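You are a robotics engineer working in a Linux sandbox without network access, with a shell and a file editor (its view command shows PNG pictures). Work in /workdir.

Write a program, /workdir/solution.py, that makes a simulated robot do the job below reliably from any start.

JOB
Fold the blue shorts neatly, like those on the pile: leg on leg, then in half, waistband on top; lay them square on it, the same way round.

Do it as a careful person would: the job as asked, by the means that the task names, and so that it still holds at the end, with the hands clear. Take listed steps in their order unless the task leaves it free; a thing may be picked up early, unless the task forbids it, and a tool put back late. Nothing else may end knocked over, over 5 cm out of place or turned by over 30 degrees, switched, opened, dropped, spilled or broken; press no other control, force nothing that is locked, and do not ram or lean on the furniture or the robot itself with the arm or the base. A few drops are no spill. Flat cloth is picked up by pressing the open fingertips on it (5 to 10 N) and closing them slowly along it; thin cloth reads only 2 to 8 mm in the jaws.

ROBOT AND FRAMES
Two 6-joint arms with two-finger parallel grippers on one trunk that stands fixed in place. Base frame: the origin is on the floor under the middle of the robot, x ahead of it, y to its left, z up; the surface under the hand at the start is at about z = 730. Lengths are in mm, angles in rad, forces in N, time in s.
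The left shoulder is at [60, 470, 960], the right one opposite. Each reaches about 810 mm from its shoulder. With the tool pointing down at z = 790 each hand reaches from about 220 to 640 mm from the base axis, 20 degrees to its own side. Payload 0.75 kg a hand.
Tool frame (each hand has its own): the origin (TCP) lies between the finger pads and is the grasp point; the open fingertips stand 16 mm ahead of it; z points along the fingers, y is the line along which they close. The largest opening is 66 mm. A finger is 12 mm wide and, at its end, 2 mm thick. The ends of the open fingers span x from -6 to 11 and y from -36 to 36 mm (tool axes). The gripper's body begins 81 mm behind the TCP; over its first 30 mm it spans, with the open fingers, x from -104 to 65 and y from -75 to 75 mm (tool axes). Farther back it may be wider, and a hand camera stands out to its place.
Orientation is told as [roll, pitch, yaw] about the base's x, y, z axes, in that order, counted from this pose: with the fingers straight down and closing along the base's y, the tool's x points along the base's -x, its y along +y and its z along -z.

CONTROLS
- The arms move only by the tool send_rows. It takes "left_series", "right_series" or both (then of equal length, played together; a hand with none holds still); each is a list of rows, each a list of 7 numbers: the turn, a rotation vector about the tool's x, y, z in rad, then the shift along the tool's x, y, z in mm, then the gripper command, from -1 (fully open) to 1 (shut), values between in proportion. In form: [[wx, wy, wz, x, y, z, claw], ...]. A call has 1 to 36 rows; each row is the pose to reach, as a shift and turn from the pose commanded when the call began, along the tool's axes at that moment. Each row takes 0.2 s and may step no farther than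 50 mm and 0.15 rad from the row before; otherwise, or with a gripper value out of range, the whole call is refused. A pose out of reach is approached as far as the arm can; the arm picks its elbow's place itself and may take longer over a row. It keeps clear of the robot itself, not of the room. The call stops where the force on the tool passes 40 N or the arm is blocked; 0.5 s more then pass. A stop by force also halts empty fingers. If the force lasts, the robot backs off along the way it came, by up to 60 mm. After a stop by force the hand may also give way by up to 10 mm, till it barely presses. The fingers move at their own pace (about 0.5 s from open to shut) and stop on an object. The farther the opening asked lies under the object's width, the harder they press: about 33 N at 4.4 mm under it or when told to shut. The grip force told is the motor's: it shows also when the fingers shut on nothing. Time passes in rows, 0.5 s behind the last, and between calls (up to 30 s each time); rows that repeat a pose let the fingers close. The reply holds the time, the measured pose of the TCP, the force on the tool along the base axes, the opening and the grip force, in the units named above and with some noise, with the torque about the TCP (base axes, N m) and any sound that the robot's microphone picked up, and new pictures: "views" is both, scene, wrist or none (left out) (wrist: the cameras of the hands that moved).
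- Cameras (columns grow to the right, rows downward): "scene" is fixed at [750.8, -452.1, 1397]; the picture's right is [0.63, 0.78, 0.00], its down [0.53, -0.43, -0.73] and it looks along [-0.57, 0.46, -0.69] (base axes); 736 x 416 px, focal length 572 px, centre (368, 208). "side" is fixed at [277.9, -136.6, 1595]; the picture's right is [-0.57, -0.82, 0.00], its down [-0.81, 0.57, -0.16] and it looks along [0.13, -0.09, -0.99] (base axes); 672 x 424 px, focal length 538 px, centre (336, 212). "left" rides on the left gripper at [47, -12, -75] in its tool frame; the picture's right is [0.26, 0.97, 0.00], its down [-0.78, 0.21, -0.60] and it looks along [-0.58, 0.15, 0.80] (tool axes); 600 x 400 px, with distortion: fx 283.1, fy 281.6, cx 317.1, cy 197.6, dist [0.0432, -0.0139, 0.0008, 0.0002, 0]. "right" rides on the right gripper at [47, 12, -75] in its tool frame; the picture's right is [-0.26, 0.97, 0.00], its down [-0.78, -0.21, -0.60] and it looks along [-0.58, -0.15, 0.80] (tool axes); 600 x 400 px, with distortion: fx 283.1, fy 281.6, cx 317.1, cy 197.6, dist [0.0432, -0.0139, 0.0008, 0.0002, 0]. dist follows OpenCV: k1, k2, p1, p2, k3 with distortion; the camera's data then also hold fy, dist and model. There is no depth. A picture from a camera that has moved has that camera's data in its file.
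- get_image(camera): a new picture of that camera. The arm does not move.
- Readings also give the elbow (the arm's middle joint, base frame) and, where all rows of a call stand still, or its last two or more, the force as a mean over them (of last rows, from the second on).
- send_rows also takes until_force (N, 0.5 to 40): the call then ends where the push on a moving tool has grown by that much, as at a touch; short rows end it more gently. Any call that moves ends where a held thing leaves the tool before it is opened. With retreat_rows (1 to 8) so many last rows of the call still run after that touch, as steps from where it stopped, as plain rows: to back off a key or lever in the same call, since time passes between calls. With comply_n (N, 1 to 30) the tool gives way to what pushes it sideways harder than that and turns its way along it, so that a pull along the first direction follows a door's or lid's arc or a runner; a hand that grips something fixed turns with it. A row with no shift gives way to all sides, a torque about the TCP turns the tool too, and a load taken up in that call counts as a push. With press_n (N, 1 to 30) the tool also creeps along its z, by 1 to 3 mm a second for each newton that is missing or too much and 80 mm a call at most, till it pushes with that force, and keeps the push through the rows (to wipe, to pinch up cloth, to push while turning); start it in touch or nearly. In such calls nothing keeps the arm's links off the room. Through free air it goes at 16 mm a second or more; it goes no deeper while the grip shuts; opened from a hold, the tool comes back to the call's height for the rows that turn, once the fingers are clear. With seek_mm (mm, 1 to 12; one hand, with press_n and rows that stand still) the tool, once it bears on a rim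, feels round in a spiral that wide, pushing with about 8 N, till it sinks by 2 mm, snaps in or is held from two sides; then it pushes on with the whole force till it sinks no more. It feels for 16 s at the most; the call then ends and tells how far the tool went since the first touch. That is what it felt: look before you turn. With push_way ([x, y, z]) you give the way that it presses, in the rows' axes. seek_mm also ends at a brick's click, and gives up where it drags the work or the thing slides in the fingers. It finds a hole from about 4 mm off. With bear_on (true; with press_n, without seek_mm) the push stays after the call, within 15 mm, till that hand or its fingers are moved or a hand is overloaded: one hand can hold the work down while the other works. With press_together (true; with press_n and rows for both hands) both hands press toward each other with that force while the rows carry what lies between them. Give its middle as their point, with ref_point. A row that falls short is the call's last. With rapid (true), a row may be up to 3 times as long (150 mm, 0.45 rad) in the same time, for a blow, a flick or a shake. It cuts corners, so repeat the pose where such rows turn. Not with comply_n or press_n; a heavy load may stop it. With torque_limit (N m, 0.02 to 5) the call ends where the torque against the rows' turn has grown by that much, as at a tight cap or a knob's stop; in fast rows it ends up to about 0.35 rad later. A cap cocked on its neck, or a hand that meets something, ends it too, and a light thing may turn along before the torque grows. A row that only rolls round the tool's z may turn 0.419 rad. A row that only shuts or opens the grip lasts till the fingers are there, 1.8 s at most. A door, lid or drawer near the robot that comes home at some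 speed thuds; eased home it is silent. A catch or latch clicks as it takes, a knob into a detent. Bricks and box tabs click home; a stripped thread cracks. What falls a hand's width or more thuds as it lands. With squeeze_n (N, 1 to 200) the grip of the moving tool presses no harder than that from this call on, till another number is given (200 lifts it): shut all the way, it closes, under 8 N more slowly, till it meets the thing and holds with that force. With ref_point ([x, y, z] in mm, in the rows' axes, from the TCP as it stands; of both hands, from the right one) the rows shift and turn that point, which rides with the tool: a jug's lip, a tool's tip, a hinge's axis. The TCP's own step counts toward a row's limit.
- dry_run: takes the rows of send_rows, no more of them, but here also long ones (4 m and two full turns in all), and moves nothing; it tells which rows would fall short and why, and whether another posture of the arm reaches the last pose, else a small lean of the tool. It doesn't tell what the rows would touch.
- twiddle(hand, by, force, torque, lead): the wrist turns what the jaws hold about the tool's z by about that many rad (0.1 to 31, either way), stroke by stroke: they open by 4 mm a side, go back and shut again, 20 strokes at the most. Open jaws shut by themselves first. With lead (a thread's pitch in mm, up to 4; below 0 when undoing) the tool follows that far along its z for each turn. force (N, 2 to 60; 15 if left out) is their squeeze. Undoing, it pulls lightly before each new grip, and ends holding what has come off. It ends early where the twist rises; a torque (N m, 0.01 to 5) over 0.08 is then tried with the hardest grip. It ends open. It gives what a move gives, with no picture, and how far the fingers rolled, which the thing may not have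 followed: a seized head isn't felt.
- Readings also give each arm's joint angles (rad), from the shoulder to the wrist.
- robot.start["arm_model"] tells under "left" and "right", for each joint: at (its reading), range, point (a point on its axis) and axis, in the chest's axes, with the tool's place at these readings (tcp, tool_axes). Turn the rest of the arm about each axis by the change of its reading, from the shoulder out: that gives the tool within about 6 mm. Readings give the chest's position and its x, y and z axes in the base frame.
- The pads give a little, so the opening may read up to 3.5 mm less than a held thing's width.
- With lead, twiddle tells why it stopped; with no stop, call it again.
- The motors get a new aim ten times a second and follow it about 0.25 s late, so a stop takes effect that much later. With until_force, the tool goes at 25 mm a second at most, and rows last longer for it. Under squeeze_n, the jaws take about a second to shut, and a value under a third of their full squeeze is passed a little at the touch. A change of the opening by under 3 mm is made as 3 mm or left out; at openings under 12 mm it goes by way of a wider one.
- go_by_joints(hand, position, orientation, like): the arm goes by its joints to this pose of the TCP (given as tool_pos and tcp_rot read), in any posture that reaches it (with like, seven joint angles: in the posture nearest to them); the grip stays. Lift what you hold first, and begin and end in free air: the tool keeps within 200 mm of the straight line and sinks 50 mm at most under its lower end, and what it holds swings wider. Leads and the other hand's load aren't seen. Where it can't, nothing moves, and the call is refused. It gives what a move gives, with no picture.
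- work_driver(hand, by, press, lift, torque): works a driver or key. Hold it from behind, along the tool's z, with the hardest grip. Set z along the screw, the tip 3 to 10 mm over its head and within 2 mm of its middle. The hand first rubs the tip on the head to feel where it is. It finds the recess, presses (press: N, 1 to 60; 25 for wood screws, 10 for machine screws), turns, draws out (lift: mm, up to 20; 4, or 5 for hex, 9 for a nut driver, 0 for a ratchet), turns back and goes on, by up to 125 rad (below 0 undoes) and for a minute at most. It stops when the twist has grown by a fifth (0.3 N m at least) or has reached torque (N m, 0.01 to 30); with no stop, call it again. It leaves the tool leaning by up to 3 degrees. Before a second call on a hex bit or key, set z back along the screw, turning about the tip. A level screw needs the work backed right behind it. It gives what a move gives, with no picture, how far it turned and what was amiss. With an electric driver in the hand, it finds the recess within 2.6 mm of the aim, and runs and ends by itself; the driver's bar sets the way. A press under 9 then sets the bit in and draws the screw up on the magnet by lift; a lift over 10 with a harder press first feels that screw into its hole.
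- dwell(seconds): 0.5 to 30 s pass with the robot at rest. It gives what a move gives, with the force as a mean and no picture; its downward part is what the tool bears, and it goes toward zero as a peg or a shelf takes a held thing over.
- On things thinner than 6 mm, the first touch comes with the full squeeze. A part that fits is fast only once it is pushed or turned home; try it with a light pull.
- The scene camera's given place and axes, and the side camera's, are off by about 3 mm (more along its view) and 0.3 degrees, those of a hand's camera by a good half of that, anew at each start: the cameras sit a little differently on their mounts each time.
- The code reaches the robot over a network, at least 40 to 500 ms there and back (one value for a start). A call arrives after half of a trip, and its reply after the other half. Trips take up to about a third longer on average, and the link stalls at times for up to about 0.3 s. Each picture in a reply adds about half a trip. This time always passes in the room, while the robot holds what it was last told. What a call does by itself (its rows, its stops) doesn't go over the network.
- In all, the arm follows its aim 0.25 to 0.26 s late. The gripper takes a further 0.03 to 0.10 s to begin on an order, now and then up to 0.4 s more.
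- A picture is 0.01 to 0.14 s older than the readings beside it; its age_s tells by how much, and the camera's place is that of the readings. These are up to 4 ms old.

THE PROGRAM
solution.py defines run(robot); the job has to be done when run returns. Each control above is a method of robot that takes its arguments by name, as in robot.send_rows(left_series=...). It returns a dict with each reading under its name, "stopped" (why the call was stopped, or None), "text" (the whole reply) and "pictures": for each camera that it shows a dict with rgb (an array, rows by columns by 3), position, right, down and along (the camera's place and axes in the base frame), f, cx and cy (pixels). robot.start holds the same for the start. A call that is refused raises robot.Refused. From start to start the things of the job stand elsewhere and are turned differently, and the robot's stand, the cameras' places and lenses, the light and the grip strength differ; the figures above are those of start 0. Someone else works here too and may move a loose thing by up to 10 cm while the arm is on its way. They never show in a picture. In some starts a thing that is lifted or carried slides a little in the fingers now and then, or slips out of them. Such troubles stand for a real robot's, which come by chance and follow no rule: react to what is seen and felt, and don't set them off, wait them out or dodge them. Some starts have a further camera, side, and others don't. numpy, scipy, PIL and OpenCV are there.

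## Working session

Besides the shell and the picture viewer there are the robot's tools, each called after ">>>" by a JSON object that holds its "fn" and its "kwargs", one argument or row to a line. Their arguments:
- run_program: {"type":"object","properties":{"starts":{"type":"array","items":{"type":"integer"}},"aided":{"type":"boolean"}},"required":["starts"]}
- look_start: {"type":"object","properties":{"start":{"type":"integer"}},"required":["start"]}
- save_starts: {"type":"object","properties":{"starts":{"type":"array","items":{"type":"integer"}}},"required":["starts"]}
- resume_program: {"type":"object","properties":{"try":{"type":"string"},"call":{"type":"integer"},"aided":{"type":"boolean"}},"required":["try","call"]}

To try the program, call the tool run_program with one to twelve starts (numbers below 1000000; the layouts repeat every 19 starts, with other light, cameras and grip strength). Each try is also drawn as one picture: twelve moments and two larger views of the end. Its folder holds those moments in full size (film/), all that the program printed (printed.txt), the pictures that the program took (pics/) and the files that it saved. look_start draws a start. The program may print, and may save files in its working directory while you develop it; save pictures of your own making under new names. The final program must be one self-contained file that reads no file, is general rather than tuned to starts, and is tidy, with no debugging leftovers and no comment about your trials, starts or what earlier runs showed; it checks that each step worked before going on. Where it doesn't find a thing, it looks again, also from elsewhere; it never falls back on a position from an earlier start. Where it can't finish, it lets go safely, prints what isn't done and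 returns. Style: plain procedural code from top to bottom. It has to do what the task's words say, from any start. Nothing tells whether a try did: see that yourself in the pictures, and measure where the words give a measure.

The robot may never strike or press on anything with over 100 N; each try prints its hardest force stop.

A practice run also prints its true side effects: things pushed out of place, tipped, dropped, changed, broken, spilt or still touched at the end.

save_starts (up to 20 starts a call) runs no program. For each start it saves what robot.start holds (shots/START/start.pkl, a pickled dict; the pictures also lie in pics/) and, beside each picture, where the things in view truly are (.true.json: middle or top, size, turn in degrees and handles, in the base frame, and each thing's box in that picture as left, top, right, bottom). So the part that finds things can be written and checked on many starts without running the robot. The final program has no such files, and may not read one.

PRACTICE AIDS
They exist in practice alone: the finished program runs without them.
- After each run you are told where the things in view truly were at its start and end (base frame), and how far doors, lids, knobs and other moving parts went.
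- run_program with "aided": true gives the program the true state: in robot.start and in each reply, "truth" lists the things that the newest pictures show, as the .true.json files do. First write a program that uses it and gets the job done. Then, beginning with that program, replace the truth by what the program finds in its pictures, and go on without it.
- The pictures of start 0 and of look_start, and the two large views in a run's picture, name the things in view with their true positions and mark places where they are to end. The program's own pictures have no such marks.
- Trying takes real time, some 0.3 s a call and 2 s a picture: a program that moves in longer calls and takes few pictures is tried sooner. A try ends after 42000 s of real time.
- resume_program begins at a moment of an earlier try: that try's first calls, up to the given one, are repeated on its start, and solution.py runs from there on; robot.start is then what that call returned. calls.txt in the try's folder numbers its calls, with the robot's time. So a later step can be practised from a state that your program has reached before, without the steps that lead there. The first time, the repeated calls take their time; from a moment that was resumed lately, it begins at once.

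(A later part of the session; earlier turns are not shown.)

```bash
cd /workdir; cut -c1-230 runs/021_start3/log.txt
```

```text
{'fetch_lead': 80, 'corner': (34, 9), 'sweep': 50, 'rises': (0, 0, 0, 0, 2, 20, 50, 85), 'taut': 6}
[1] hand_shots<survey t=1.6 real=9 | l [340 189 975] d=[ 0 -1 -5] tilt=1 roll=0.3 Fz=1.5 w=66.0/0 | r [ 340 -190  987] d=[0 0 7] tilt=1 roll=0.3 Fz=2.8 w=66.0/0
      T blue shorts [[190, 257, 736], [190, -377, 736], [670, -258, 737], [669, 135, 740]] neck [670 -60 732] top 748.0
      T folded red  [404.0, -567.0, 754.0] -1.0
      T folded grey [396.0, -566.0, 738.0] -4.0
[2] hand_shots<survey t=5.3 real=30 | l [557 230 982] d=[-3  0  2] tilt=17 roll=16.8 Fz=-2.1 w=66.0/0 | r [ 558 -231  983] d=[-2 -1  3] tilt=17 roll=-16.9 Fz=-2.7 w=66.0/0
[3] hand_shots<survey t=7.7 real=47 | l [ 432  250 1087] d=[  2   0 -13] tilt=2 roll=-1.2 Fz=-4.6 w=66.0/0 | r [ 434 -250 1088] d=[  4   0 -12] tilt=2 roll=0.9 Fz=-3.6 w=66.0/0
[4] hand_shots<survey t=10.0 real=58 | l [ 293  430 1098] d=[ 3  0 -2] tilt=12 roll=-5.7 Fz=2.6 w=66.0/0 | r [ 296 -428 1096] d=[ 6  2 -4] tilt=12 roll=5.4 Fz=2.1 w=66.0/0
survey [189.2 -59.2  -0.1] 0.46900840343832306 pile [ 399.9 -564.8] -1.1981129114542275
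KEEP surveyed after call 6
[7] hover<slide<turn_spread t=16.8 real=94 | l [600  53 753] d=[ 1  8 -1] tilt=31 roll=2.9 Fz=2.8 w=48.9/0 | r [ 321 -251  759] d=[ 3 -9  5] tilt=2 roll=-1.6 Fz=4.0 w=50.7/0
[8] settle<hover<slide<turn_spread t=17.9 real=101 | l [598  44 754] d=[-1 -1  0] tilt=31 roll=0.1 Fz=1.4 w=48.9/0 | r [ 320 -242  756] d=[2 0 2] tilt=1 roll=0.1 Fz=3.4 w=50.7/0
[9] touch<slide<turn_spread t=20.2 real=193 | l [606  38 738] d=[ 6 -7  0] tilt=33 roll=0.2 Fz=6.6 w=48.9/0 | r [ 321 -239  734] d=[ 3  3 -4] tilt=1 roll=0.8 Fz=12.3 w=49.8/0
      T blue shorts [[200, 257, 734], [193, -375, 735], [670, -261, 735], [677, 128, 740]] neck [673 -67 732] top 748.0
[10] slide<turn_spread t=24.2 real=513 | l [670 284 735] d=[  6 -19  -3] tilt=13 roll=-1.7 Fz=8.9 w=48.6/0 | r [ 661 -116  739] d=[-1 -9  1] tilt=38 roll=-0.3 Fz=3.5 w=50.1/0
      T blue shorts [[221, 172, 734], [659, -298, 734], [899, 87, 733], [662, 395, 739]] neck [787 246 732] top 747.0
[11] release<slide<turn_spread t=26.0 real=618 | l [660 296 784] d=[ -5  -7 -30] tilt=10 roll=-0.2 Fz=-3.1 w=48.9/0 | r [ 654 -118  790] d=[ -8 -11 -29] tilt=36 roll=-0.4 Fz=-3.1 w=49.8/0
      T blue shorts [[221, 171, 734], [661, -299, 732], [899, 107, 708], [656, 399, 740]] neck [786 256 732] top 747.0
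[12] hand_shots<look<turn_spread t=28.6 real=636 | l [ 446  270 1008] d=[  6 -10 -12] tilt=5 roll=1.5 Fz=1.4 w=66.0/0 | r [ 431 -279 1011] d=[-9  1 -9] tilt=5 roll=-1.6 Fz=0.6 w=63.9/0
goal [442.4 -61.7  44. ]
SEEN turned (array([437.6, -67.6,  43.1]), 'corners', [[5.0, 322.0], [5.0, -322.0], [456.0, -187.0], [478.0, 192.0]])
[15] hover<slide<turn_spread t=32.5 real=664 | l [374 205 758] d=[ 8 -9  4] tilt=2 roll=0.8 Fz=2.6 w=50.1/0 | r [589 -89 752] d=[ -4 -14  -2] tilt=44 roll=11.0 Fz=3.7 w=49.8/0
[16] settle<hover<slide<turn_spread t=33.5 real=671 | l [365 215 751] d=[-1  0 -3] tilt=0 roll=-0.2 Fz=0.5 w=50.1/0 | r [595 -78 753] d=[ 2 -3 -1] tilt=44 roll=12.5 Fz=2.7 w=49.8/0
[17] settle<hover<slide<turn_spread t=34.5 real=678 | l [365 215 751] d=[-1  0 -3] tilt=0 roll=-0.2 Fz=0.5 w=50.1/0 | r [594 -77 752] d=[ 1 -2 -2] tilt=44 roll=12.6 Fz=3.2 w=49.8/0
[18] touch<slide<turn_spread t=36.2 real=754 | l [367 213 732] d=[ 1 -1 -6] tilt=0 roll=0.4 Fz=12.0 w=50.1/0 | r [602 -71 745] d=[8 4 7] tilt=45 roll=12.9 Fz=9.9 w=49.8/0
      T blue shorts [[222, 171, 734], [658, -298, 734], [899, 107, 708], [656, 399, 740]] neck [786 256 732] top 747.0
[19] slide<turn_spread t=40.3 real=972 | l [ 330 -150  738] d=[7 3 0] tilt=27 roll=1.9 Fz=4.7 w=49.8/0 | r [ 706 -154  739] d=[ 6 11  1] tilt=42 roll=0.8 Fz=5.7 w=49.8/0
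      T blue shorts [[268, -282, 734], [896, -267, 732], [768, 205, 734], [376, 192, 740]] neck [571 200 732] top 747.0
[20] release<slide<turn_spread t=42.1 real=1058 | l [ 324 -141  784] d=[  0  12 -34] tilt=24 roll=1.8 Fz=-2.8 w=50.1/0 | r [ 698 -159  784] d=[ -2   6 -34] tilt=39 roll=1.0 Fz=-3.3 w=49.8/0
      T blue shorts [[268, -287, 733], [899, -267, 731], [768, 205, 734], [376, 192, 739]] neck [571 200 732] top 747.0
[21] hand_shots<look<turn_spread t=45.3 real=1082 | l [ 436  278 1007] d=[ -4  -2 -13] tilt=3 roll=1.5 Fz=-4.0 w=66.0/0 | r [ 443 -265 1008] d=[  3  15 -12] tilt=6 roll=-0.7 Fz=1.6 w=64.8/0
goal [ 589.6 -279.7   93. ]
SEEN turned (array([ 589.7, -276.1,   92.2]), 'corners', [[2.0, 322.0], [-3.0, -309.0], [474.0, -197.0], [476.0, 195.0]])
KEEP turned after call 23
[24] hover<grip_edges<fold_over t=48.8 real=1108 | l [380 174 763] d=[-2  0  7] tilt=2 roll=2.4 Fz=2.2 w=33.9/0 | r [ 291 -245  756] d=[ 9 15  0] tilt=4 roll=-3.3 Fz=2.7 w=34.2/0
edge right 13 [3.8 3.9 6.1]
edge left 67 [-1.4 -0.1  0.5]
[25] settle<grip_edges<fold_over t=49.9 real=1115 | l [379 178 756] d=[-3  4  0] tilt=2 roll=2.1 Fz=2.3 w=33.9/0 | r [ 278 -260  751] d=[ 0  0 -5] tilt=2 roll=-1.8 Fz=-2.2 w=34.2/0
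[26] settle<grip_edges<fold_over t=50.9 real=1119 | l [381 176 755] d=[-1  2 -1] tilt=2 roll=2.4 Fz=1.9 w=33.9/0 | r [ 274 -262  750] d=[-4 -2 -6] tilt=2 roll=-1.8 Fz=-3.7 w=34.2/0
[27] touch<grip_edges<fold_over t=52.7 real=1177 | l [385 172 732] d=[ 3 -2 -6] tilt=3 roll=3.1 Fz=11.2 w=33.9/0 | r [ 279 -258  732] d=[ 1  2 -6] tilt=3 roll=-3.2 Fz=20.6 w=34.2/0
      T blue shorts [[268, -286, 735], [899, -267, 731], [768, 205, 734], [381, 189, 740]] neck [570 200 732] top 742.0
[28] shut<grip_edges<fold_over t=53.7 real=1226 | l [387 170 733] d=[ 5 -4 -5] tilt=4 roll=3.5 Fz=11.2 w=7.5/30 | r [ 281 -255  733] d=[ 3  5 -5] tilt=4 roll=-3.6 Fz=10.6 w=2.7/30
      T blue shorts [[281, -272, 738], [899, -263, 730], [758, 205, 734], [384, 186, 741]] neck [561 198 732] top 750.0
KEEP gripped after call 28
[29] go<fold_over t=56.9 real=1333 | r [ 261 -256 1010] d=[-10   1   4] tilt=1 roll=0.0 Fz=-3.9 w=2.7/29 | l [314 185 903] d=[ 0 -2 -3] tilt=0 roll=0.2 Fz=-3.3 w=6.0/30
      T blue shorts [[263, -271, 1013], [714, -258, 734], [573, 196, 734], [313, 199, 910]] neck [377 198 734] top 1025.0
SEEN lower half (array([ 392.2, -279. ,   93.8]), 'corners', [[17.0, 128.0], [-0.0, -322.0], [462.0, -212.0], [482.0, 47.0]])
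POSE bottom [ 400.4 -285.    93.2] rest [[22.0, -181.0], [9.0, 2.0], [-9.0, -2.0], [8.0, -137.0]]
[31] go<fold_over t=60.9 real=1474 | r [ 588 -253  860] d=[-7  2  4] tilt=1 roll=0.4 Fz=-0.6 w=2.7/30 | l [487 184 805] d=[-1 -3 -1] tilt=0 roll=0.1 Fz=0.6 w=6.3/30
      T blue shorts [[591, -265, 865], [714, -258, 734], [573, 197, 734], [485, 198, 811]] neck [375 197 732] top 876.0
SEEN lower half (array([ 392.9, -278.8,   93.6]), 'corners', [[1.0, -199.0], [1.0, -322.0], [464.0, -210.0], [470.0, -122.0]])
POSE bottom [ 400.2 -284.4   93.2] rest [[9.0, -509.0], [9.0, 2.0], [-9.0, -2.0], [-3.0, -308.0]]
[33] go<fold_over t=63.1 real=1575 | r [ 666 -245  750] d=[-6  3  5] tilt=19 roll=-17.5 Fz=1.4 w=2.7/30 | l [527 186 744] d=[-3 -2 -1] tilt=0 roll=-0.3 Fz=2.4 w=6.3/30
      T blue shorts [[667, -257, 752], [715, -259, 732], [572, 197, 734], [525, 200, 751]] neck [375 193 732] top 763.0
[34] settle<fold_over t=64.1 real=1629 | l [527 186 744] d=[-3 -2 -1] tilt=0 roll=-0.3 Fz=1.2 w=6.3/30 | r [ 669 -248  745] d=[-2 -1  1] tilt=19 roll=-17.5 Fz=3.6 w=3.0/30
      T blue shorts [[670, -260, 748], [715, -261, 732], [572, 197, 734], [525, 200, 751]] neck [375 192 732] top 760.0
[35] release<fold_over t=66.3 real=1712 | l [575 192 802] d=[ -6   1 -28] tilt=2 roll=-1.8 Fz=-3.5 w=30.0/0 | r [ 714 -253  792] d=[ -7  -9 -37] tilt=27 roll=-24.9 Fz=-3.8 w=30.0/0
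      T blue shorts [[700, -263, 750], [716, -262, 732], [572, 197, 734], [545, 202, 746]] neck [375 191 734] top 754.0
[36] hand_shots<look<fold_over t=69.1 real=1732 | l [ 402  274 1009] d=[  2  -6 -11] tilt=5 roll=2.4 Fz=1.3 w=66.0/0 | r [ 401 -281 1010] d=[  1  -1 -10] tilt=5 roll=-2.1 Fz=0.3 w=66.0/0
SEEN halved (array([ 395.5, -286.4,   93.9]), 'corners', [[2.0, -305.0], [2.0, -321.0], [470.0, -209.0], [477.0, -183.0]])
KEEP halved after call 38
[39] hover<slide<turn_halved t=74.0 real=1753 | l [444 108 756] d=[ 0  0 -1] tilt=0 roll=0.1 Fz=2.1 w=50.1/0 | r [ 541 -186  758] d=[ 2 -5  1] tilt=0 roll=0.2 Fz=1.9 w=50.1/0
[40] settle<hover<slide<turn_halved t=75.0 real=1757 | l [444 107 756] d=[ 0  0 -1] tilt=0 roll=0.0 Fz=2.2 w=50.1/0 | r [ 540 -182  757] d=[ 2 -1  0] tilt=0 roll=-0.2 Fz=2.0 w=50.1/0
[41] touch<slide<turn_halved t=76.8 real=1823 | l [445 106 734] d=[ 2 -2 -7] tilt=0 roll=-0.4 Fz=9.7 w=50.1/0 | r [ 541 -181  735] d=[ 3  0 -6] tilt=0 roll=-0.4 Fz=9.7 w=50.1/0
      T blue shorts [[700, -263, 750], [716, -262, 732], [572, 197, 734], [545, 201, 747]] neck [375 189 735] top 756.0
[42] slide<turn_halved t=81.2 real=2063 | l [624 174 737] d=[ 2 -2 -4] tilt=14 roll=0.5 Fz=8.0 w=50.1/0 | r [334  99 737] d=[15  0 -4] tilt=11 roll=-1.4 Fz=8.9 w=49.8/0
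      T blue shorts [[242, -54, 751], [243, -78, 733], [713, 46, 734], [717, 71, 747]] neck [708 243 734] top 753.0
[43] release<slide<turn_halved t=83.1 real=2142 | l [613 179 783] d=[ -8   3 -33] tilt=11 roll=0.2 Fz=-4.3 w=50.1/0 | r [322  90 780] d=[  3  -9 -37] tilt=8 roll=-1.2 Fz=-2.7 w=50.1/0
      T blue shorts [[240, -59, 750], [241, -79, 732], [711, 46, 734], [714, 72, 748]] neck [708 243 733] top 753.0
[44] hand_shots<look<turn_halved t=85.7 real=2159 | l [ 377  322 1010] d=[ -3  -8 -10] tilt=5 roll=0.9 Fz=1.5 w=63.9/0 | r [ 381 -114 1003] d=[  1   6 -17] tilt=10 roll=-1.5 Fz=-0.4 w=63.9/0
SEEN turned back (array([233.8, 242.7,   0.7]), 'corners', [[3.0, -302.0], [3.0, -322.0], [475.0, -202.0], [478.0, -176.0]])
KEEP back after call 46
[47] hand_shots<look<look_at_pile<f t=89.7 real=2183 | r [ 282 -595 1080] d=[-8 10  0] tilt=3 roll=1.6 Fz=-2.8 w=63.9/0
home [ 400.7 -565.4] -1.1187342570768541
[50] hover<fetch_pile t=93.6 real=2208 | r [ 421 -481  785] d=[0 5 5] tilt=2 roll=-1.5 Fz=2.4 w=63.9/0
[51] settle<hover<fetch_pile t=94.6 real=2214 | r [ 417 -483  780] d=[-3  3  0] tilt=0 roll=0.4 Fz=1.0 w=63.9/0
[52] settle<hover<fetch_pile t=95.5 real=2217 | r [ 419 -486  779] d=[-2  0 -1] tilt=0 roll=0.4 Fz=1.9 w=63.9/0
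[53] touch<fetch_pile t=97.3 real=2233 | r [ 423 -487  761] d=[ 2 -1 -7] tilt=0 roll=-0.2 Fz=17.5 w=66.0/0
      T folded red  [404.0, -567.0, 753.0] -1.0
[54] fetch_pile t=101.3 real=2275 | r [ 423 -181  761] d=[ 12 -12  -7] tilt=1 roll=0.0 Fz=10.1 w=66.0/0
      T folded grey [400.0, -270.0, 738.0] -1.0
      T folded red  [408.0, -267.0, 753.0] 1.0
[55] release<fetch_pile t=103.1 real=2293 | r [ 410 -179  819] d=[ -1 -10 -23] tilt=3 roll=2.6 Fz=-3.8 w=66.0/0
      T folded red  [406.0, -268.0, 754.0] 3.0
      T folded grey [398.0, -270.0, 738.0] 0.0
[56] hand_shots<look<look_at_pile<f t=106.5 real=2313 | r [ 287 -288 1069] d=[ -3   1 -11] tilt=3 roll=-1.9 Fz=-3.6 w=66.0/0
fetched [ 403.  -264.3] 2.477968928203451 goal [ 400.3 -249.8]
KEEP fetched after call 58
GRIP ('left', 'right') edge 56 10 4 9 8
[59] hover<grip_edges<grip_fold_lin t=110.3 real=2340 | l [431 227 758] d=[-3  0 -1] tilt=4 roll=-4.5 Fz=2.3 w=54.9/0 | r [443 -32 754] d=[ 6 -9 -5] tilt=2 roll=2.3 Fz=2.0 w=57.0/0
edge right 31 [3.7 4.1 6.2]
edge left 35 [-2.6 -0.6 -0.1]
[60] settle<grip_edges<grip_fold_li t=111.5 real=2358 | l [434 225 759] d=[ 0 -1  0] tilt=4 roll=-4.1 Fz=0.9 w=54.9/0 | r [435 -31 738] d=[ -2  -4 -21] tilt=3 roll=2.7 Fz=-2.3 w=57.0/0
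[61] settle<grip_edges<grip_fold_li t=112.5 real=2383 | l [435 225 759] d=[ 1 -2  0] tilt=4 roll=-4.2 Fz=1.9 w=54.9/0 | r [436 -28 748] d=[ -1  -1 -11] tilt=4 roll=3.7 Fz=-3.5 w=57.0/0
[62] touch<grip_edges<grip_fold_lin t=114.2 real=2430 | l [436 224 732] d=[ 2 -2 -9] tilt=4 roll=-4.1 Fz=18.7 w=55.5/1 | r [441 -21 734] d=[ 4  6 -7] tilt=6 roll=5.4 Fz=5.2 w=57.0/0
      T blue shorts [[241, -59, 751], [241, -79, 732], [711, 46, 734], [715, 72, 748]] neck [708 243 734] top 754.0
[63] touch<grip_edges<grip_fold_lin t=115.4 real=2474 | r [443 -19 734] d=[ 6  8 -7] tilt=6 roll=5.8 Fz=12.0 w=57.6/1
[64] shut<grip_edges<grip_fold_line t=117.8 real=2590 | l [442 199 733] d=[ 8 -2 -8] tilt=5 roll=-4.7 Fz=12.5 w=4.2/30 | r [448   8 734] d=[12 10 -7] tilt=7 roll=6.3 Fz=10.5 w=4.5/30
      T blue shorts [[257, -58, 750], [267, -81, 732], [711, 47, 734], [714, 74, 748]] neck [705 244 733] top 761.0
KEEP held after call 64
tips {'left': array([207.6, -46.3]), 'right': array([ 211.8, -237.4])}
[65] go<fold_half t=119.7 real=2684 | l [430 201 846] d=[ -4  -1 -24] tilt=2 roll=1.2 Fz=-5.8 w=4.2/30 | r [437   7 831] d=[  0   2 -39] tilt=7 roll=5.0 Fz=-5.1 w=4.5/29
      T blue shorts [[289, -44, 750], [296, -68, 733], [661, 56, 734], [663, 84, 748]] neck [650 253 731] top 875.0
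[67] go<fold_half t=124.8 real=2964 | l [ 542 -152 1035] d=[  6  -6 -17] tilt=73 roll=-42.7 Fz=-2.5 w=4.2/30 | r [ 539 -330 1043] d=[-5 13 -5] tilt=3 roll=3.1 Fz=-5.8 w=4.5/30
      T blue shorts [[499, -404, 884], [523, -427, 890], [576, -310, 797], [627, -279, 808]] neck [ 592 -118  802] top 1064.0
[69] settle<fold_half t=126.2 real=3020 | l [ 535 -153 1018] d=[ -1  -7 -34] tilt=73 roll=-44.6 Fz=0.4 w=4.2/30 | r [ 544 -341 1047] d=[-1  2 -1] tilt=0 roll=0.2 Fz=-6.5 w=4.5/30
      T blue shorts [[528, -417, 889], [542, -439, 899], [544, -340, 800], [592, -309, 801]] neck [ 553 -150  780] top 1068.0
[70] settle<fold_half t=127.1 real=3053 | l [ 536 -148 1038] d=[  0  -2 -15] tilt=75 roll=-45.3 Fz=-0.6 w=4.2/30 | r [ 544 -343 1048] d=[ 0  0 -1] tilt=0 roll=-0.1 Fz=-6.7 w=4.5/30
      T blue shorts [[521, -410, 886], [535, -432, 893], [568, -319, 802], [613, -285, 810]] neck [ 565 -127  800] top 1068.0
[71] go<fold_half t=129.7 real=3160 | l [ 371 -149  908] d=[ 0  4 20] tilt=37 roll=-31.9 Fz=0.5 w=4.2/30 | r [ 384 -349  878] d=[ 2  1 -7] tilt=1 roll=-0.8 Fz=-1.2 w=4.5/30
      T blue shorts [[412, -386, 763], [434, -411, 764], [568, -297, 735], [588, -257, 743]] neck [ 547 -105  742] top 928.0
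[73] go<fold_half t=131.8 real=3275 | l [ 278 -152  809] d=[ 3  6 27] tilt=25 roll=-23.6 Fz=0.2 w=4.2/30 | r [ 298 -352  787] d=[11  2  5] tilt=2 roll=-0.5 Fz=2.9 w=4.5/30
      T blue shorts [[411, -385, 763], [431, -409, 764], [561, -291, 766], [559, -254, 781]] neck [532 -97 762] top 832.0
[75] settle<fold_half t=132.9 real=3343 | l [ 275 -154  784] d=[0 3 2] tilt=20 roll=-19.3 Fz=-0.1 w=3.9/30 | r [ 288 -354  782] d=[0 0 0] tilt=0 roll=-0.3 Fz=2.5 w=4.5/30
      T blue shorts [[410, -385, 763], [429, -410, 764], [556, -295, 768], [553, -263, 781]] neck [ 532 -100  765] top 808.0
[76] release<fold_half t=134.7 real=3420 | l [ 272 -150  837] d=[ -3   8 -30] tilt=19 roll=-17.8 Fz=-3.6 w=35.7/0 | r [ 279 -357  855] d=[ -9  -3 -12] tilt=2 roll=-1.0 Fz=-5.1 w=36.0/0
      T blue shorts [[411, -385, 763], [430, -410, 764], [557, -295, 767], [553, -263, 781]] neck [ 532 -100  764] top 801.0
[77] hand_shots<look<fold_half t=137.7 real=3450 | l [ 373   26 1025] d=[ -7  -4 -15] tilt=11 roll=0.8 Fz=-1.8 w=66.0/0 | r [ 291 -330 1074] d=[-9  0 -6] tilt=1 roll=-0.0 Fz=-3.9 w=66.0/0
SEEN pile (array([ 257.3, -111.9,    2.5]), 'corners', [[142.0, -279.0], [160.0, -305.0], [292.0, -196.0], [289.0, -164.0]])
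SEEN packet (array([ 225.2, -118.9,    6.4]), 'corners', [[155.0, -285.0], [171.0, -312.0], [310.0, -212.0], [310.0, -180.0]])
KEEP laid after call 79
[80] return_pile t=141.9 real=3473 | r [401 -83 736] d=[ -2 -11  -3] tilt=22 roll=2.3 Fz=1.9 w=66.0/0
[81] settle<return_pile t=142.9 real=3479 | r [404 -72 737] d=[ 1  0 -2] tilt=21 roll=-0.0 Fz=2.6 w=66.0/0
[82] return_pile t=147.2 real=3562 | r [ 410 -395  733] d=[-2  8 -4] tilt=27 roll=-0.8 Fz=4.7 w=66.0/0
      T blue shorts [[417, -683, 763], [436, -708, 764], [564, -596, 768], [561, -563, 782]] neck [ 543 -400  764] top 800.0
      T folded grey [406.0, -569.0, 738.0] -1.0
      T folded red  [414.0, -567.0, 754.0] 2.0
[83] return_pile t=148.8 real=3583 | r [ 404 -351  883] d=[ -9   2 -17] tilt=28 roll=0.7 Fz=-3.9 w=66.0/0
[84] hand_shots<look<look_at_pile<r t=152.2 real=3601 | r [ 284 -591 1071] d=[-6 14 -9] tilt=4 roll=3.3 Fz=-2.9 w=66.0/0
SEEN home (array([ 264.8, -404.2,   -1.1]), 'corners', [[158.0, -276.0], [177.0, -300.0], [303.0, -186.0], [299.0, -153.0]])
SEEN end (array([ 232.8, -416. ,    5.7]), 'corners', [[157.0, -284.0], [173.0, -311.0], [312.0, -212.0], [312.0, -179.0]])
```

View /workdir/runs/021_start3/film.png

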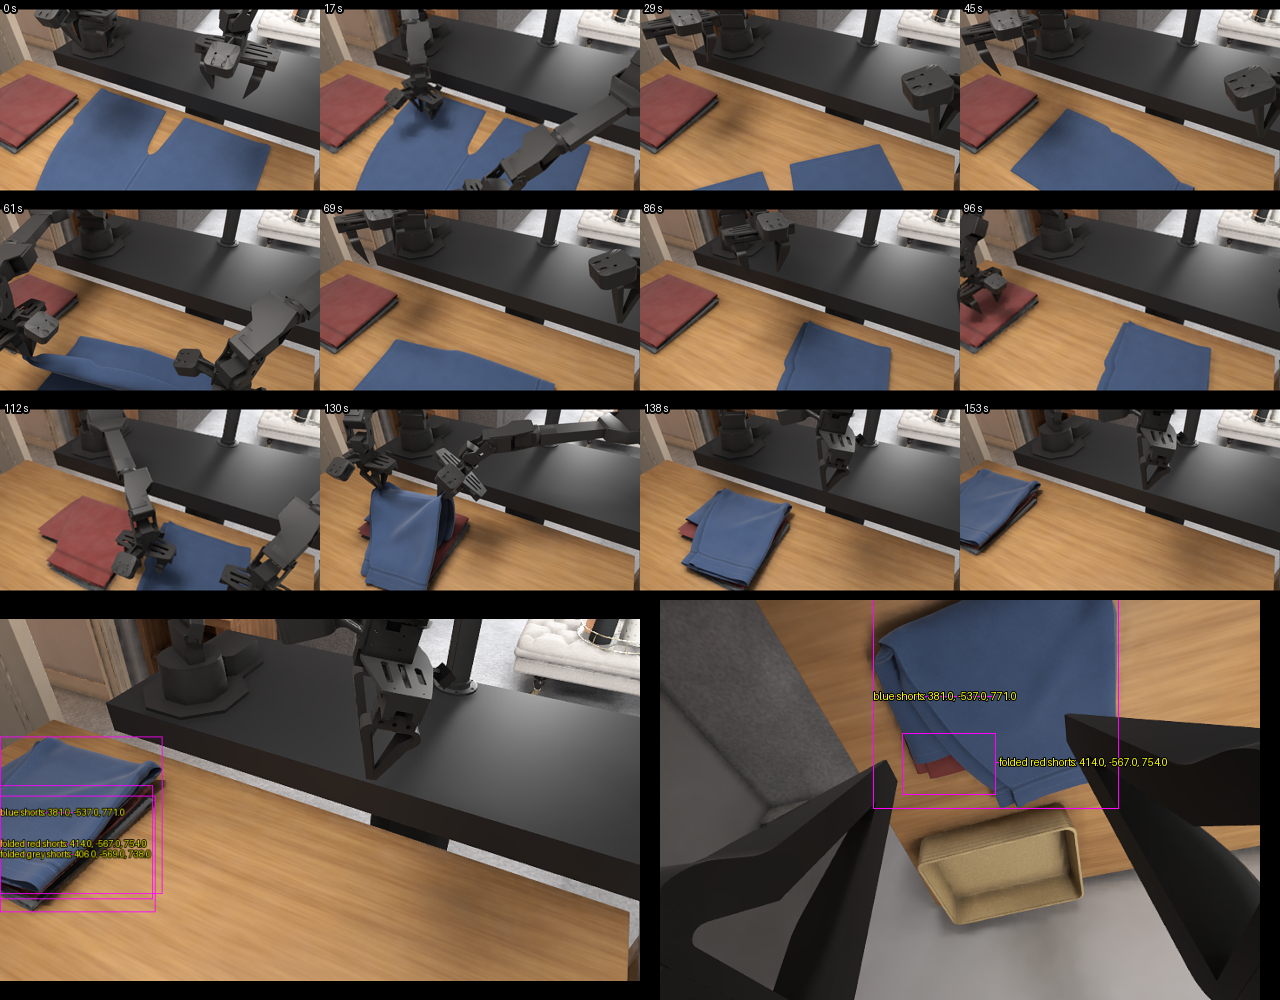

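```bash
cd /workdir && cat dev/core.py
```

```text
import cv2
import numpy as np
from scipy.optimize import least_squares
from scipy.spatial.transform import Rotation

LEFT, RIGHT = "left", "right"
HANDS = (LEFT, RIGHT)
SHOULDER = {LEFT: np.array([60.0, 470.0, 960.0]), RIGHT: np.array([60.0, -470.0, 960.0])}
FINGERS_DOWN = np.diag([-1.0, 1.0, -1.0])
TIP = 16.0
TABLE = 730.0
PILE_TOP = TABLE + 32

# Outlines are given as (u, n): u runs from the hems to the waist, n to the left of the centre seam.
SIDE = np.array([(187, 0), (183, 8), (172, 15), (150, 19), (0, 35), (0, 318), (165, 303), (177, 298), (188, 287), (210, 286),
                 (250, 279), (300, 265), (350, 246), (400, 223), (440, 198), (483, 198), (478, 160), (478, 0)], float)
SPREAD = np.vstack([SIDE, SIDE[-2:0:-1] * [1, -1]])
HALVED = SIDE[::-1] * [1, -1]
FOLDED = np.array([(2, -9), (280, -4), (279, -201), (240, -202), (204, -222), (204, -297), (191, -298), (191, -311), (60, -301), (3, -286)], float)

MIDDLE = np.array([139.0, -158.5])

MAP_X, MAP_Y, CELL = (100.0, 900.0), (-950.0, 600.0), 5.0
ARM_DOUBT = np.r_[[0.03] * 6, [0.003] * 3, [0.003] * 3, [1.5] * 3]
MOUNT_DOUBT = np.r_[[0.005] * 3, [3.0] * 3]

state = {}


class Failed(Exception):
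    """A step could not be done."""


# ---------------------------------------------------------------- geometry

def unit(angle):
    return np.array([np.cos(angle), np.sin(angle)])


def axes(angle):
    return np.array([unit(angle), unit(angle + np.pi / 2)])


def world(pose, points):
    return pose[:2] + np.asarray(points, float) @ axes(pose[2])


def local(pose, points):
    return (np.asarray(points, float) - pose[:2]) @ axes(pose[2]).T


def at_height(point, z):
    return np.array([point[0], point[1], z], float)


def turn(vector):
    return Rotation.from_rotvec(vector).as_matrix()


def turn_vector(matrix):
    return Rotation.from_matrix(matrix).as_rotvec()


def outside(outline, points):
    """Signed distance of the points from a clockwise outline, positive outside."""
    edge = np.roll(outline, -1, 0) - outline
    offset = points[:, None] - outline
    rest = offset - np.clip((offset * edge).sum(2) / (edge * edge).sum(1), 0, 1)[..., None] * edge
    distance = np.hypot(rest[..., 0], rest[..., 1]).min(1)
    with np.errstate(divide="ignore", invalid="ignore"):
        share = offset[..., 1] / edge[:, 1]
        crossed = (share >= 0) & (share < 1) & (offset[..., 0] < share * edge[:, 0])
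    return np.where(crossed.sum(1) % 2, -distance, distance)


# ---------------------------------------------------------------- where the hands truly are

def reading(hand, reply):
    rotation = Rotation.from_euler("xyz", reply[hand + "_tcp_rot"]).as_matrix() @ FINGERS_DOWN
    return np.array(reply[hand + "_tool_pos"]) + TIP * rotation[:, 2], rotation


def error_twists(hand, reply, point):
    """Turn and shift at a point on the hand for each unit of joint offset, joint sag and camera mount error."""
    model = state["model"][hand]
    rotation, shift, joints = np.eye(3), np.zeros(3), []
    for place, axis, was, now in zip(model["point"], model["axis"], model["at"], reply[hand + "_joint angles"]):
        place, axis = rotation @ place + shift, rotation @ axis
        if axis.any():
            joints.append((place + reply["chest position"], axis))
            step = turn(axis * (now - was))
            rotation, shift = step @ rotation, step @ (shift - place) + place
    places, ways = np.array(joints).transpose(1, 0, 2)
    offsets = np.c_[ways, np.cross(ways, point - places)]
    tip, tool = reading(hand, reply)
    weights = [(8, (places[1] + places[2]) / 2), (4, places[2]), (7, (places[2] + places[4]) / 2), (10, tip - 120 * tool[:, 2])]
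    sag = [offsets[joint] * sum(np.cross(place - places[joint], [0, 0, -weight / 1000]) @ ways[joint] for weight, place in weights[first:])
           for joint, first in ((1, 0), (2, 2), (4, 3))]
    return np.vstack([offsets, sag, np.kron(np.eye(2), tool.T)])


def where(hand):
    """The true place of the fingertips and the tool's true axes."""
    tip, tool = reading(hand, state["reply"])
    twist = state["error"][hand][:9] @ error_twists(hand, state["reply"], tip)[:9]
    return tip + twist[3:], turn(twist[:3]) @ tool


# ---------------------------------------------------------------- pictures

def chroma(rgb):
    """Blueness, greenness and brightness of each pixel."""
    log = np.log(cv2.GaussianBlur(rgb.astype(np.float32), (0, 0), 0.9) + 4)
    return log[..., 2] - log[..., 0], log[..., 1] - (log[..., 0] + log[..., 2]) / 2, np.exp(log.max(2))


def colour_cast(pictures):
    """The camera's cast: the shift that brings its commonest hues onto denim blue, wood and grey."""
    blueness, greenness, bright = np.hstack([np.array(chroma(picture["rgb"])).reshape(3, -1) for picture in pictures])
    hues, shifts = np.arange(-1.5, 1.5, 0.02), np.arange(-0.45, 0.46, 0.02)
    counts = np.sqrt(np.convolve(np.histogram(blueness[bright > 50], len(hues), (-1.51, 1.49))[0], np.hanning(11), "same"))
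    shift = shifts[np.argmax(sum(share * np.interp(shifts + hue, hues, counts) for hue, share in ((0.5, 1), (-0.71, 1), (-0.02, 0.5))))]
    blue = (np.abs(blueness - shift - 0.5) < 0.15) & (bright > 50)
    return shift, np.median(greenness[blue]) + 0.03 if blue.sum() > 500 else 0.0


def near(mask, radius):
    solid = cv2.morphologyEx(mask.astype(np.uint8), cv2.MORPH_OPEN, np.ones((3, 3), np.uint8))
    return cv2.dilate(solid, cv2.getStructuringElement(cv2.MORPH_ELLIPSE, (2 * radius + 1,) * 2)) > 0


def crossings(field, allowed):
    """Sub-pixel places where the field changes its sign."""
    found = []
    for down, right in ((1, 0), (0, 1)):
        here, there = field[:-1, :-1], field[down:field.shape[0] - 1 + down, right:field.shape[1] - 1 + right]
        rows, columns = np.nonzero((here * there < 0) & allowed[:-1, :-1])
        share = here[rows, columns] / (here[rows, columns] - there[rows, columns])
        found.append(np.c_[columns + share * right, rows + share * down])
    return np.vstack(found)


def make_view(camera, reply):
    """A picture sorted into blue, red and wood, with the sight lines to the edges of the blue and of the red."""
    picture = reply["pictures"][camera]
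    blueness, greenness, bright = chroma(picture["rgb"])
    blueness, greenness = blueness - state["cast"][camera][0], greenness - state["cast"][camera][1]
    blue = (blueness > 0.22) & (np.abs(greenness) < 0.13) & (bright > 25)
    wood = (blueness < -0.4) & (greenness > -0.08) & (greenness < 0.2) & (bright > 40)
    red = (blueness < -0.35) & (greenness < -0.19) & (bright > 35)
    view = {"camera": camera, "blue": blue, "red": red, "wood": wood, "bright": bright, "origin": np.array(picture["position"], float),
            "axes": np.array([picture["right"], picture["down"], picture["along"]], float),
            "lens": np.array([[picture["f"], 0, picture["cx"]], [0, picture.get("fy", picture["f"]), picture["cy"]], [0, 0, 1]], float),
            "distortion": np.array(picture.get("dist", np.zeros(5)), float), "lines": {}}
    view["twists"] = error_twists(camera, reply, view["origin"]) if camera in HANDS else np.eye(6)
    edges = {"blue": crossings(blueness + 0.08, near(blue, 4) & near(wood | red, 4)), "red": crossings(greenness + 0.17, near(red, 4) & ~near(blue, 4))}
    for colour, pixels in edges.items():
        pixels = pixels[::1 + len(pixels) // 400]
        flat = cv2.undistortPoints(pixels[:, None], view["lens"], view["distortion"])[:, 0] if len(pixels) else pixels
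        view["lines"][colour] = np.c_[flat, np.ones(len(flat))]
    return view


def camera_pose(view, error=None):
    twist = (state["error"][view["camera"]] if error is None else error) @ view["twists"]
    return view["origin"] + twist[3:], view["axes"] @ turn(twist[:3]).T


def on_plane(view, lines, z, error=None):
    """Where sight lines meet the level z, and how many millimetres a pixel spans there."""
    origin, frame = camera_pose(view, error)
    ways = lines @ frame
    length = (z - origin[2]) / np.minimum(ways[:, 2], -1e-3)
    return origin[:2] + length[:, None] * ways[:, :2], length * np.linalg.norm(ways, axis=1) / view["lens"][0, 0]


def sample(view, image, points, z):
    """What an image of this view shows at points on the level z; 0 outside the picture."""
    origin, frame = camera_pose(view)
    seen = (points - origin[:2]) @ frame[:, :2].T + (z - origin[2]) * frame[:, 2]
    flat = seen[..., :2] / np.maximum(seen[..., 2:], 1e-3)
    radius = np.minimum((flat ** 2).sum(-1, keepdims=True), 3)
    pixels = flat * (1 + view["distortion"][0] * radius + view["distortion"][1] * radius ** 2) * np.diag(view["lens"])[:2] + view["lens"][:2, 2]
    return cv2.remap(image.astype(np.float32), np.clip(pixels, -9, 9999).astype(np.float32), None, cv2.INTER_LINEAR)


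def evidence(views, colour, points, z):
    """From 1 where the views show the colour to -1 where they show what lies under it; 0 where nothing is seen."""
    total = 0
    for view in views:
        under = view["wood"] | view["red"] if colour == "blue" else view["wood"]
        total = total + sample(view, view[colour] * 1.0 - under, points, z)
    return np.clip(total, -1, 1)


def grid(xs, ys):
    return np.stack(np.meshgrid(xs, ys, indexing="ij"), -1)


def search(views, colour, outline, z, angles):
    """The rough pose at which the outline best encloses the colour."""
    seen = evidence(views, colour, grid(np.arange(MAP_X[0] - 150, MAP_X[1] + 150, CELL), np.arange(*MAP_Y, CELL)), z).astype(np.float32)
    best = (-np.inf, None)
    for angle in angles:
        corners = outline @ axes(angle)
        low = corners.min(0) - 30
        inner = np.zeros(((corners.max(0) + 30 - low) / CELL).astype(int), np.uint8)
        cv2.fillPoly(inner, [np.round((corners - low)[:, ::-1] / CELL).astype(np.int32)], 1)
        scores = cv2.matchTemplate(seen, 2 * inner.astype(np.float32) - cv2.dilate(inner, np.ones((11, 11), np.uint8)), cv2.TM_CCORR) / inner.sum()
        cell = np.unravel_index(scores.argmax(), scores.shape)
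        if scores[cell] > best[0]:
            best = (scores[cell], np.r_[[MAP_X[0] - 150, MAP_Y[0]] + CELL * np.array(cell) - low, angle])
    return best[1] if best[0] > 0.5 else None


def edge_points(views, colour, z):
    return np.vstack([points[span < 3.5] for points, span in (on_plane(view, view["lines"][colour], z) for view in views)])


def refine(points, outline, pose, part=None, gates=(25, 12)):
    """The pose that lays the outline on the edge points; part picks those that count by their (u, n)."""
    for gate in gates:
        inside = local(pose, points)
        chosen = points[(np.abs(outside(outline, inside)) < gate) & (part(*inside.T) if part else True)]
        if len(chosen) < 40:
            return None
        pose = least_squares(lambda p: outside(outline, local(p, chosen)), pose, loss="cauchy", f_scale=gate / 4, x_scale=[1, 1, 0.004]).x
    return pose


def calibrate(views, pose):
    """Fits the errors of all cameras and joints, and the pose of the spread shorts, to the shorts' edges."""
    cameras = sorted({view["camera"] for view in views})
    doubts = [ARM_DOUBT if camera in HANDS else MOUNT_DOUBT for camera in cameras]
    cuts = np.cumsum([len(doubt) for doubt in doubts])

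    def unpack(x):
        *parts, shift = np.split(x, cuts)
        return {camera: part * doubt for camera, part, doubt in zip(cameras, parts, doubts)}, pose + shift * [5, 5, 0.02]

    def misfit(x, chosen):
        errors, shorts = unpack(x)
        found = [on_plane(view, lines, TABLE + 3, errors[view["camera"]]) for view, lines in zip(views, chosen)]
        return [(outside(SPREAD, local(shorts, points)), span) for points, span in found]

    x = np.zeros(cuts[-1] + 3)
    every = [view["lines"]["blue"][::1 + len(view["lines"]["blue"]) // 100] for view in views]
    for gate, weight in ((70, 0.1), (12, 0.3)):
        chosen = [lines[(np.abs(miss) < gate) & (span < 3.5)] for lines, (miss, span) in zip(every, misfit(x, every))]
        x = least_squares(lambda y: np.concatenate([weight * miss / (span + 0.5) for miss, span in misfit(y, chosen)] + [y[:-3]]), x, loss="soft_l1", max_nfev=25).x
    errors, shorts = unpack(x)
    return errors, shorts, np.median(np.abs(np.concatenate([miss for miss, _ in misfit(x, every)])))
```

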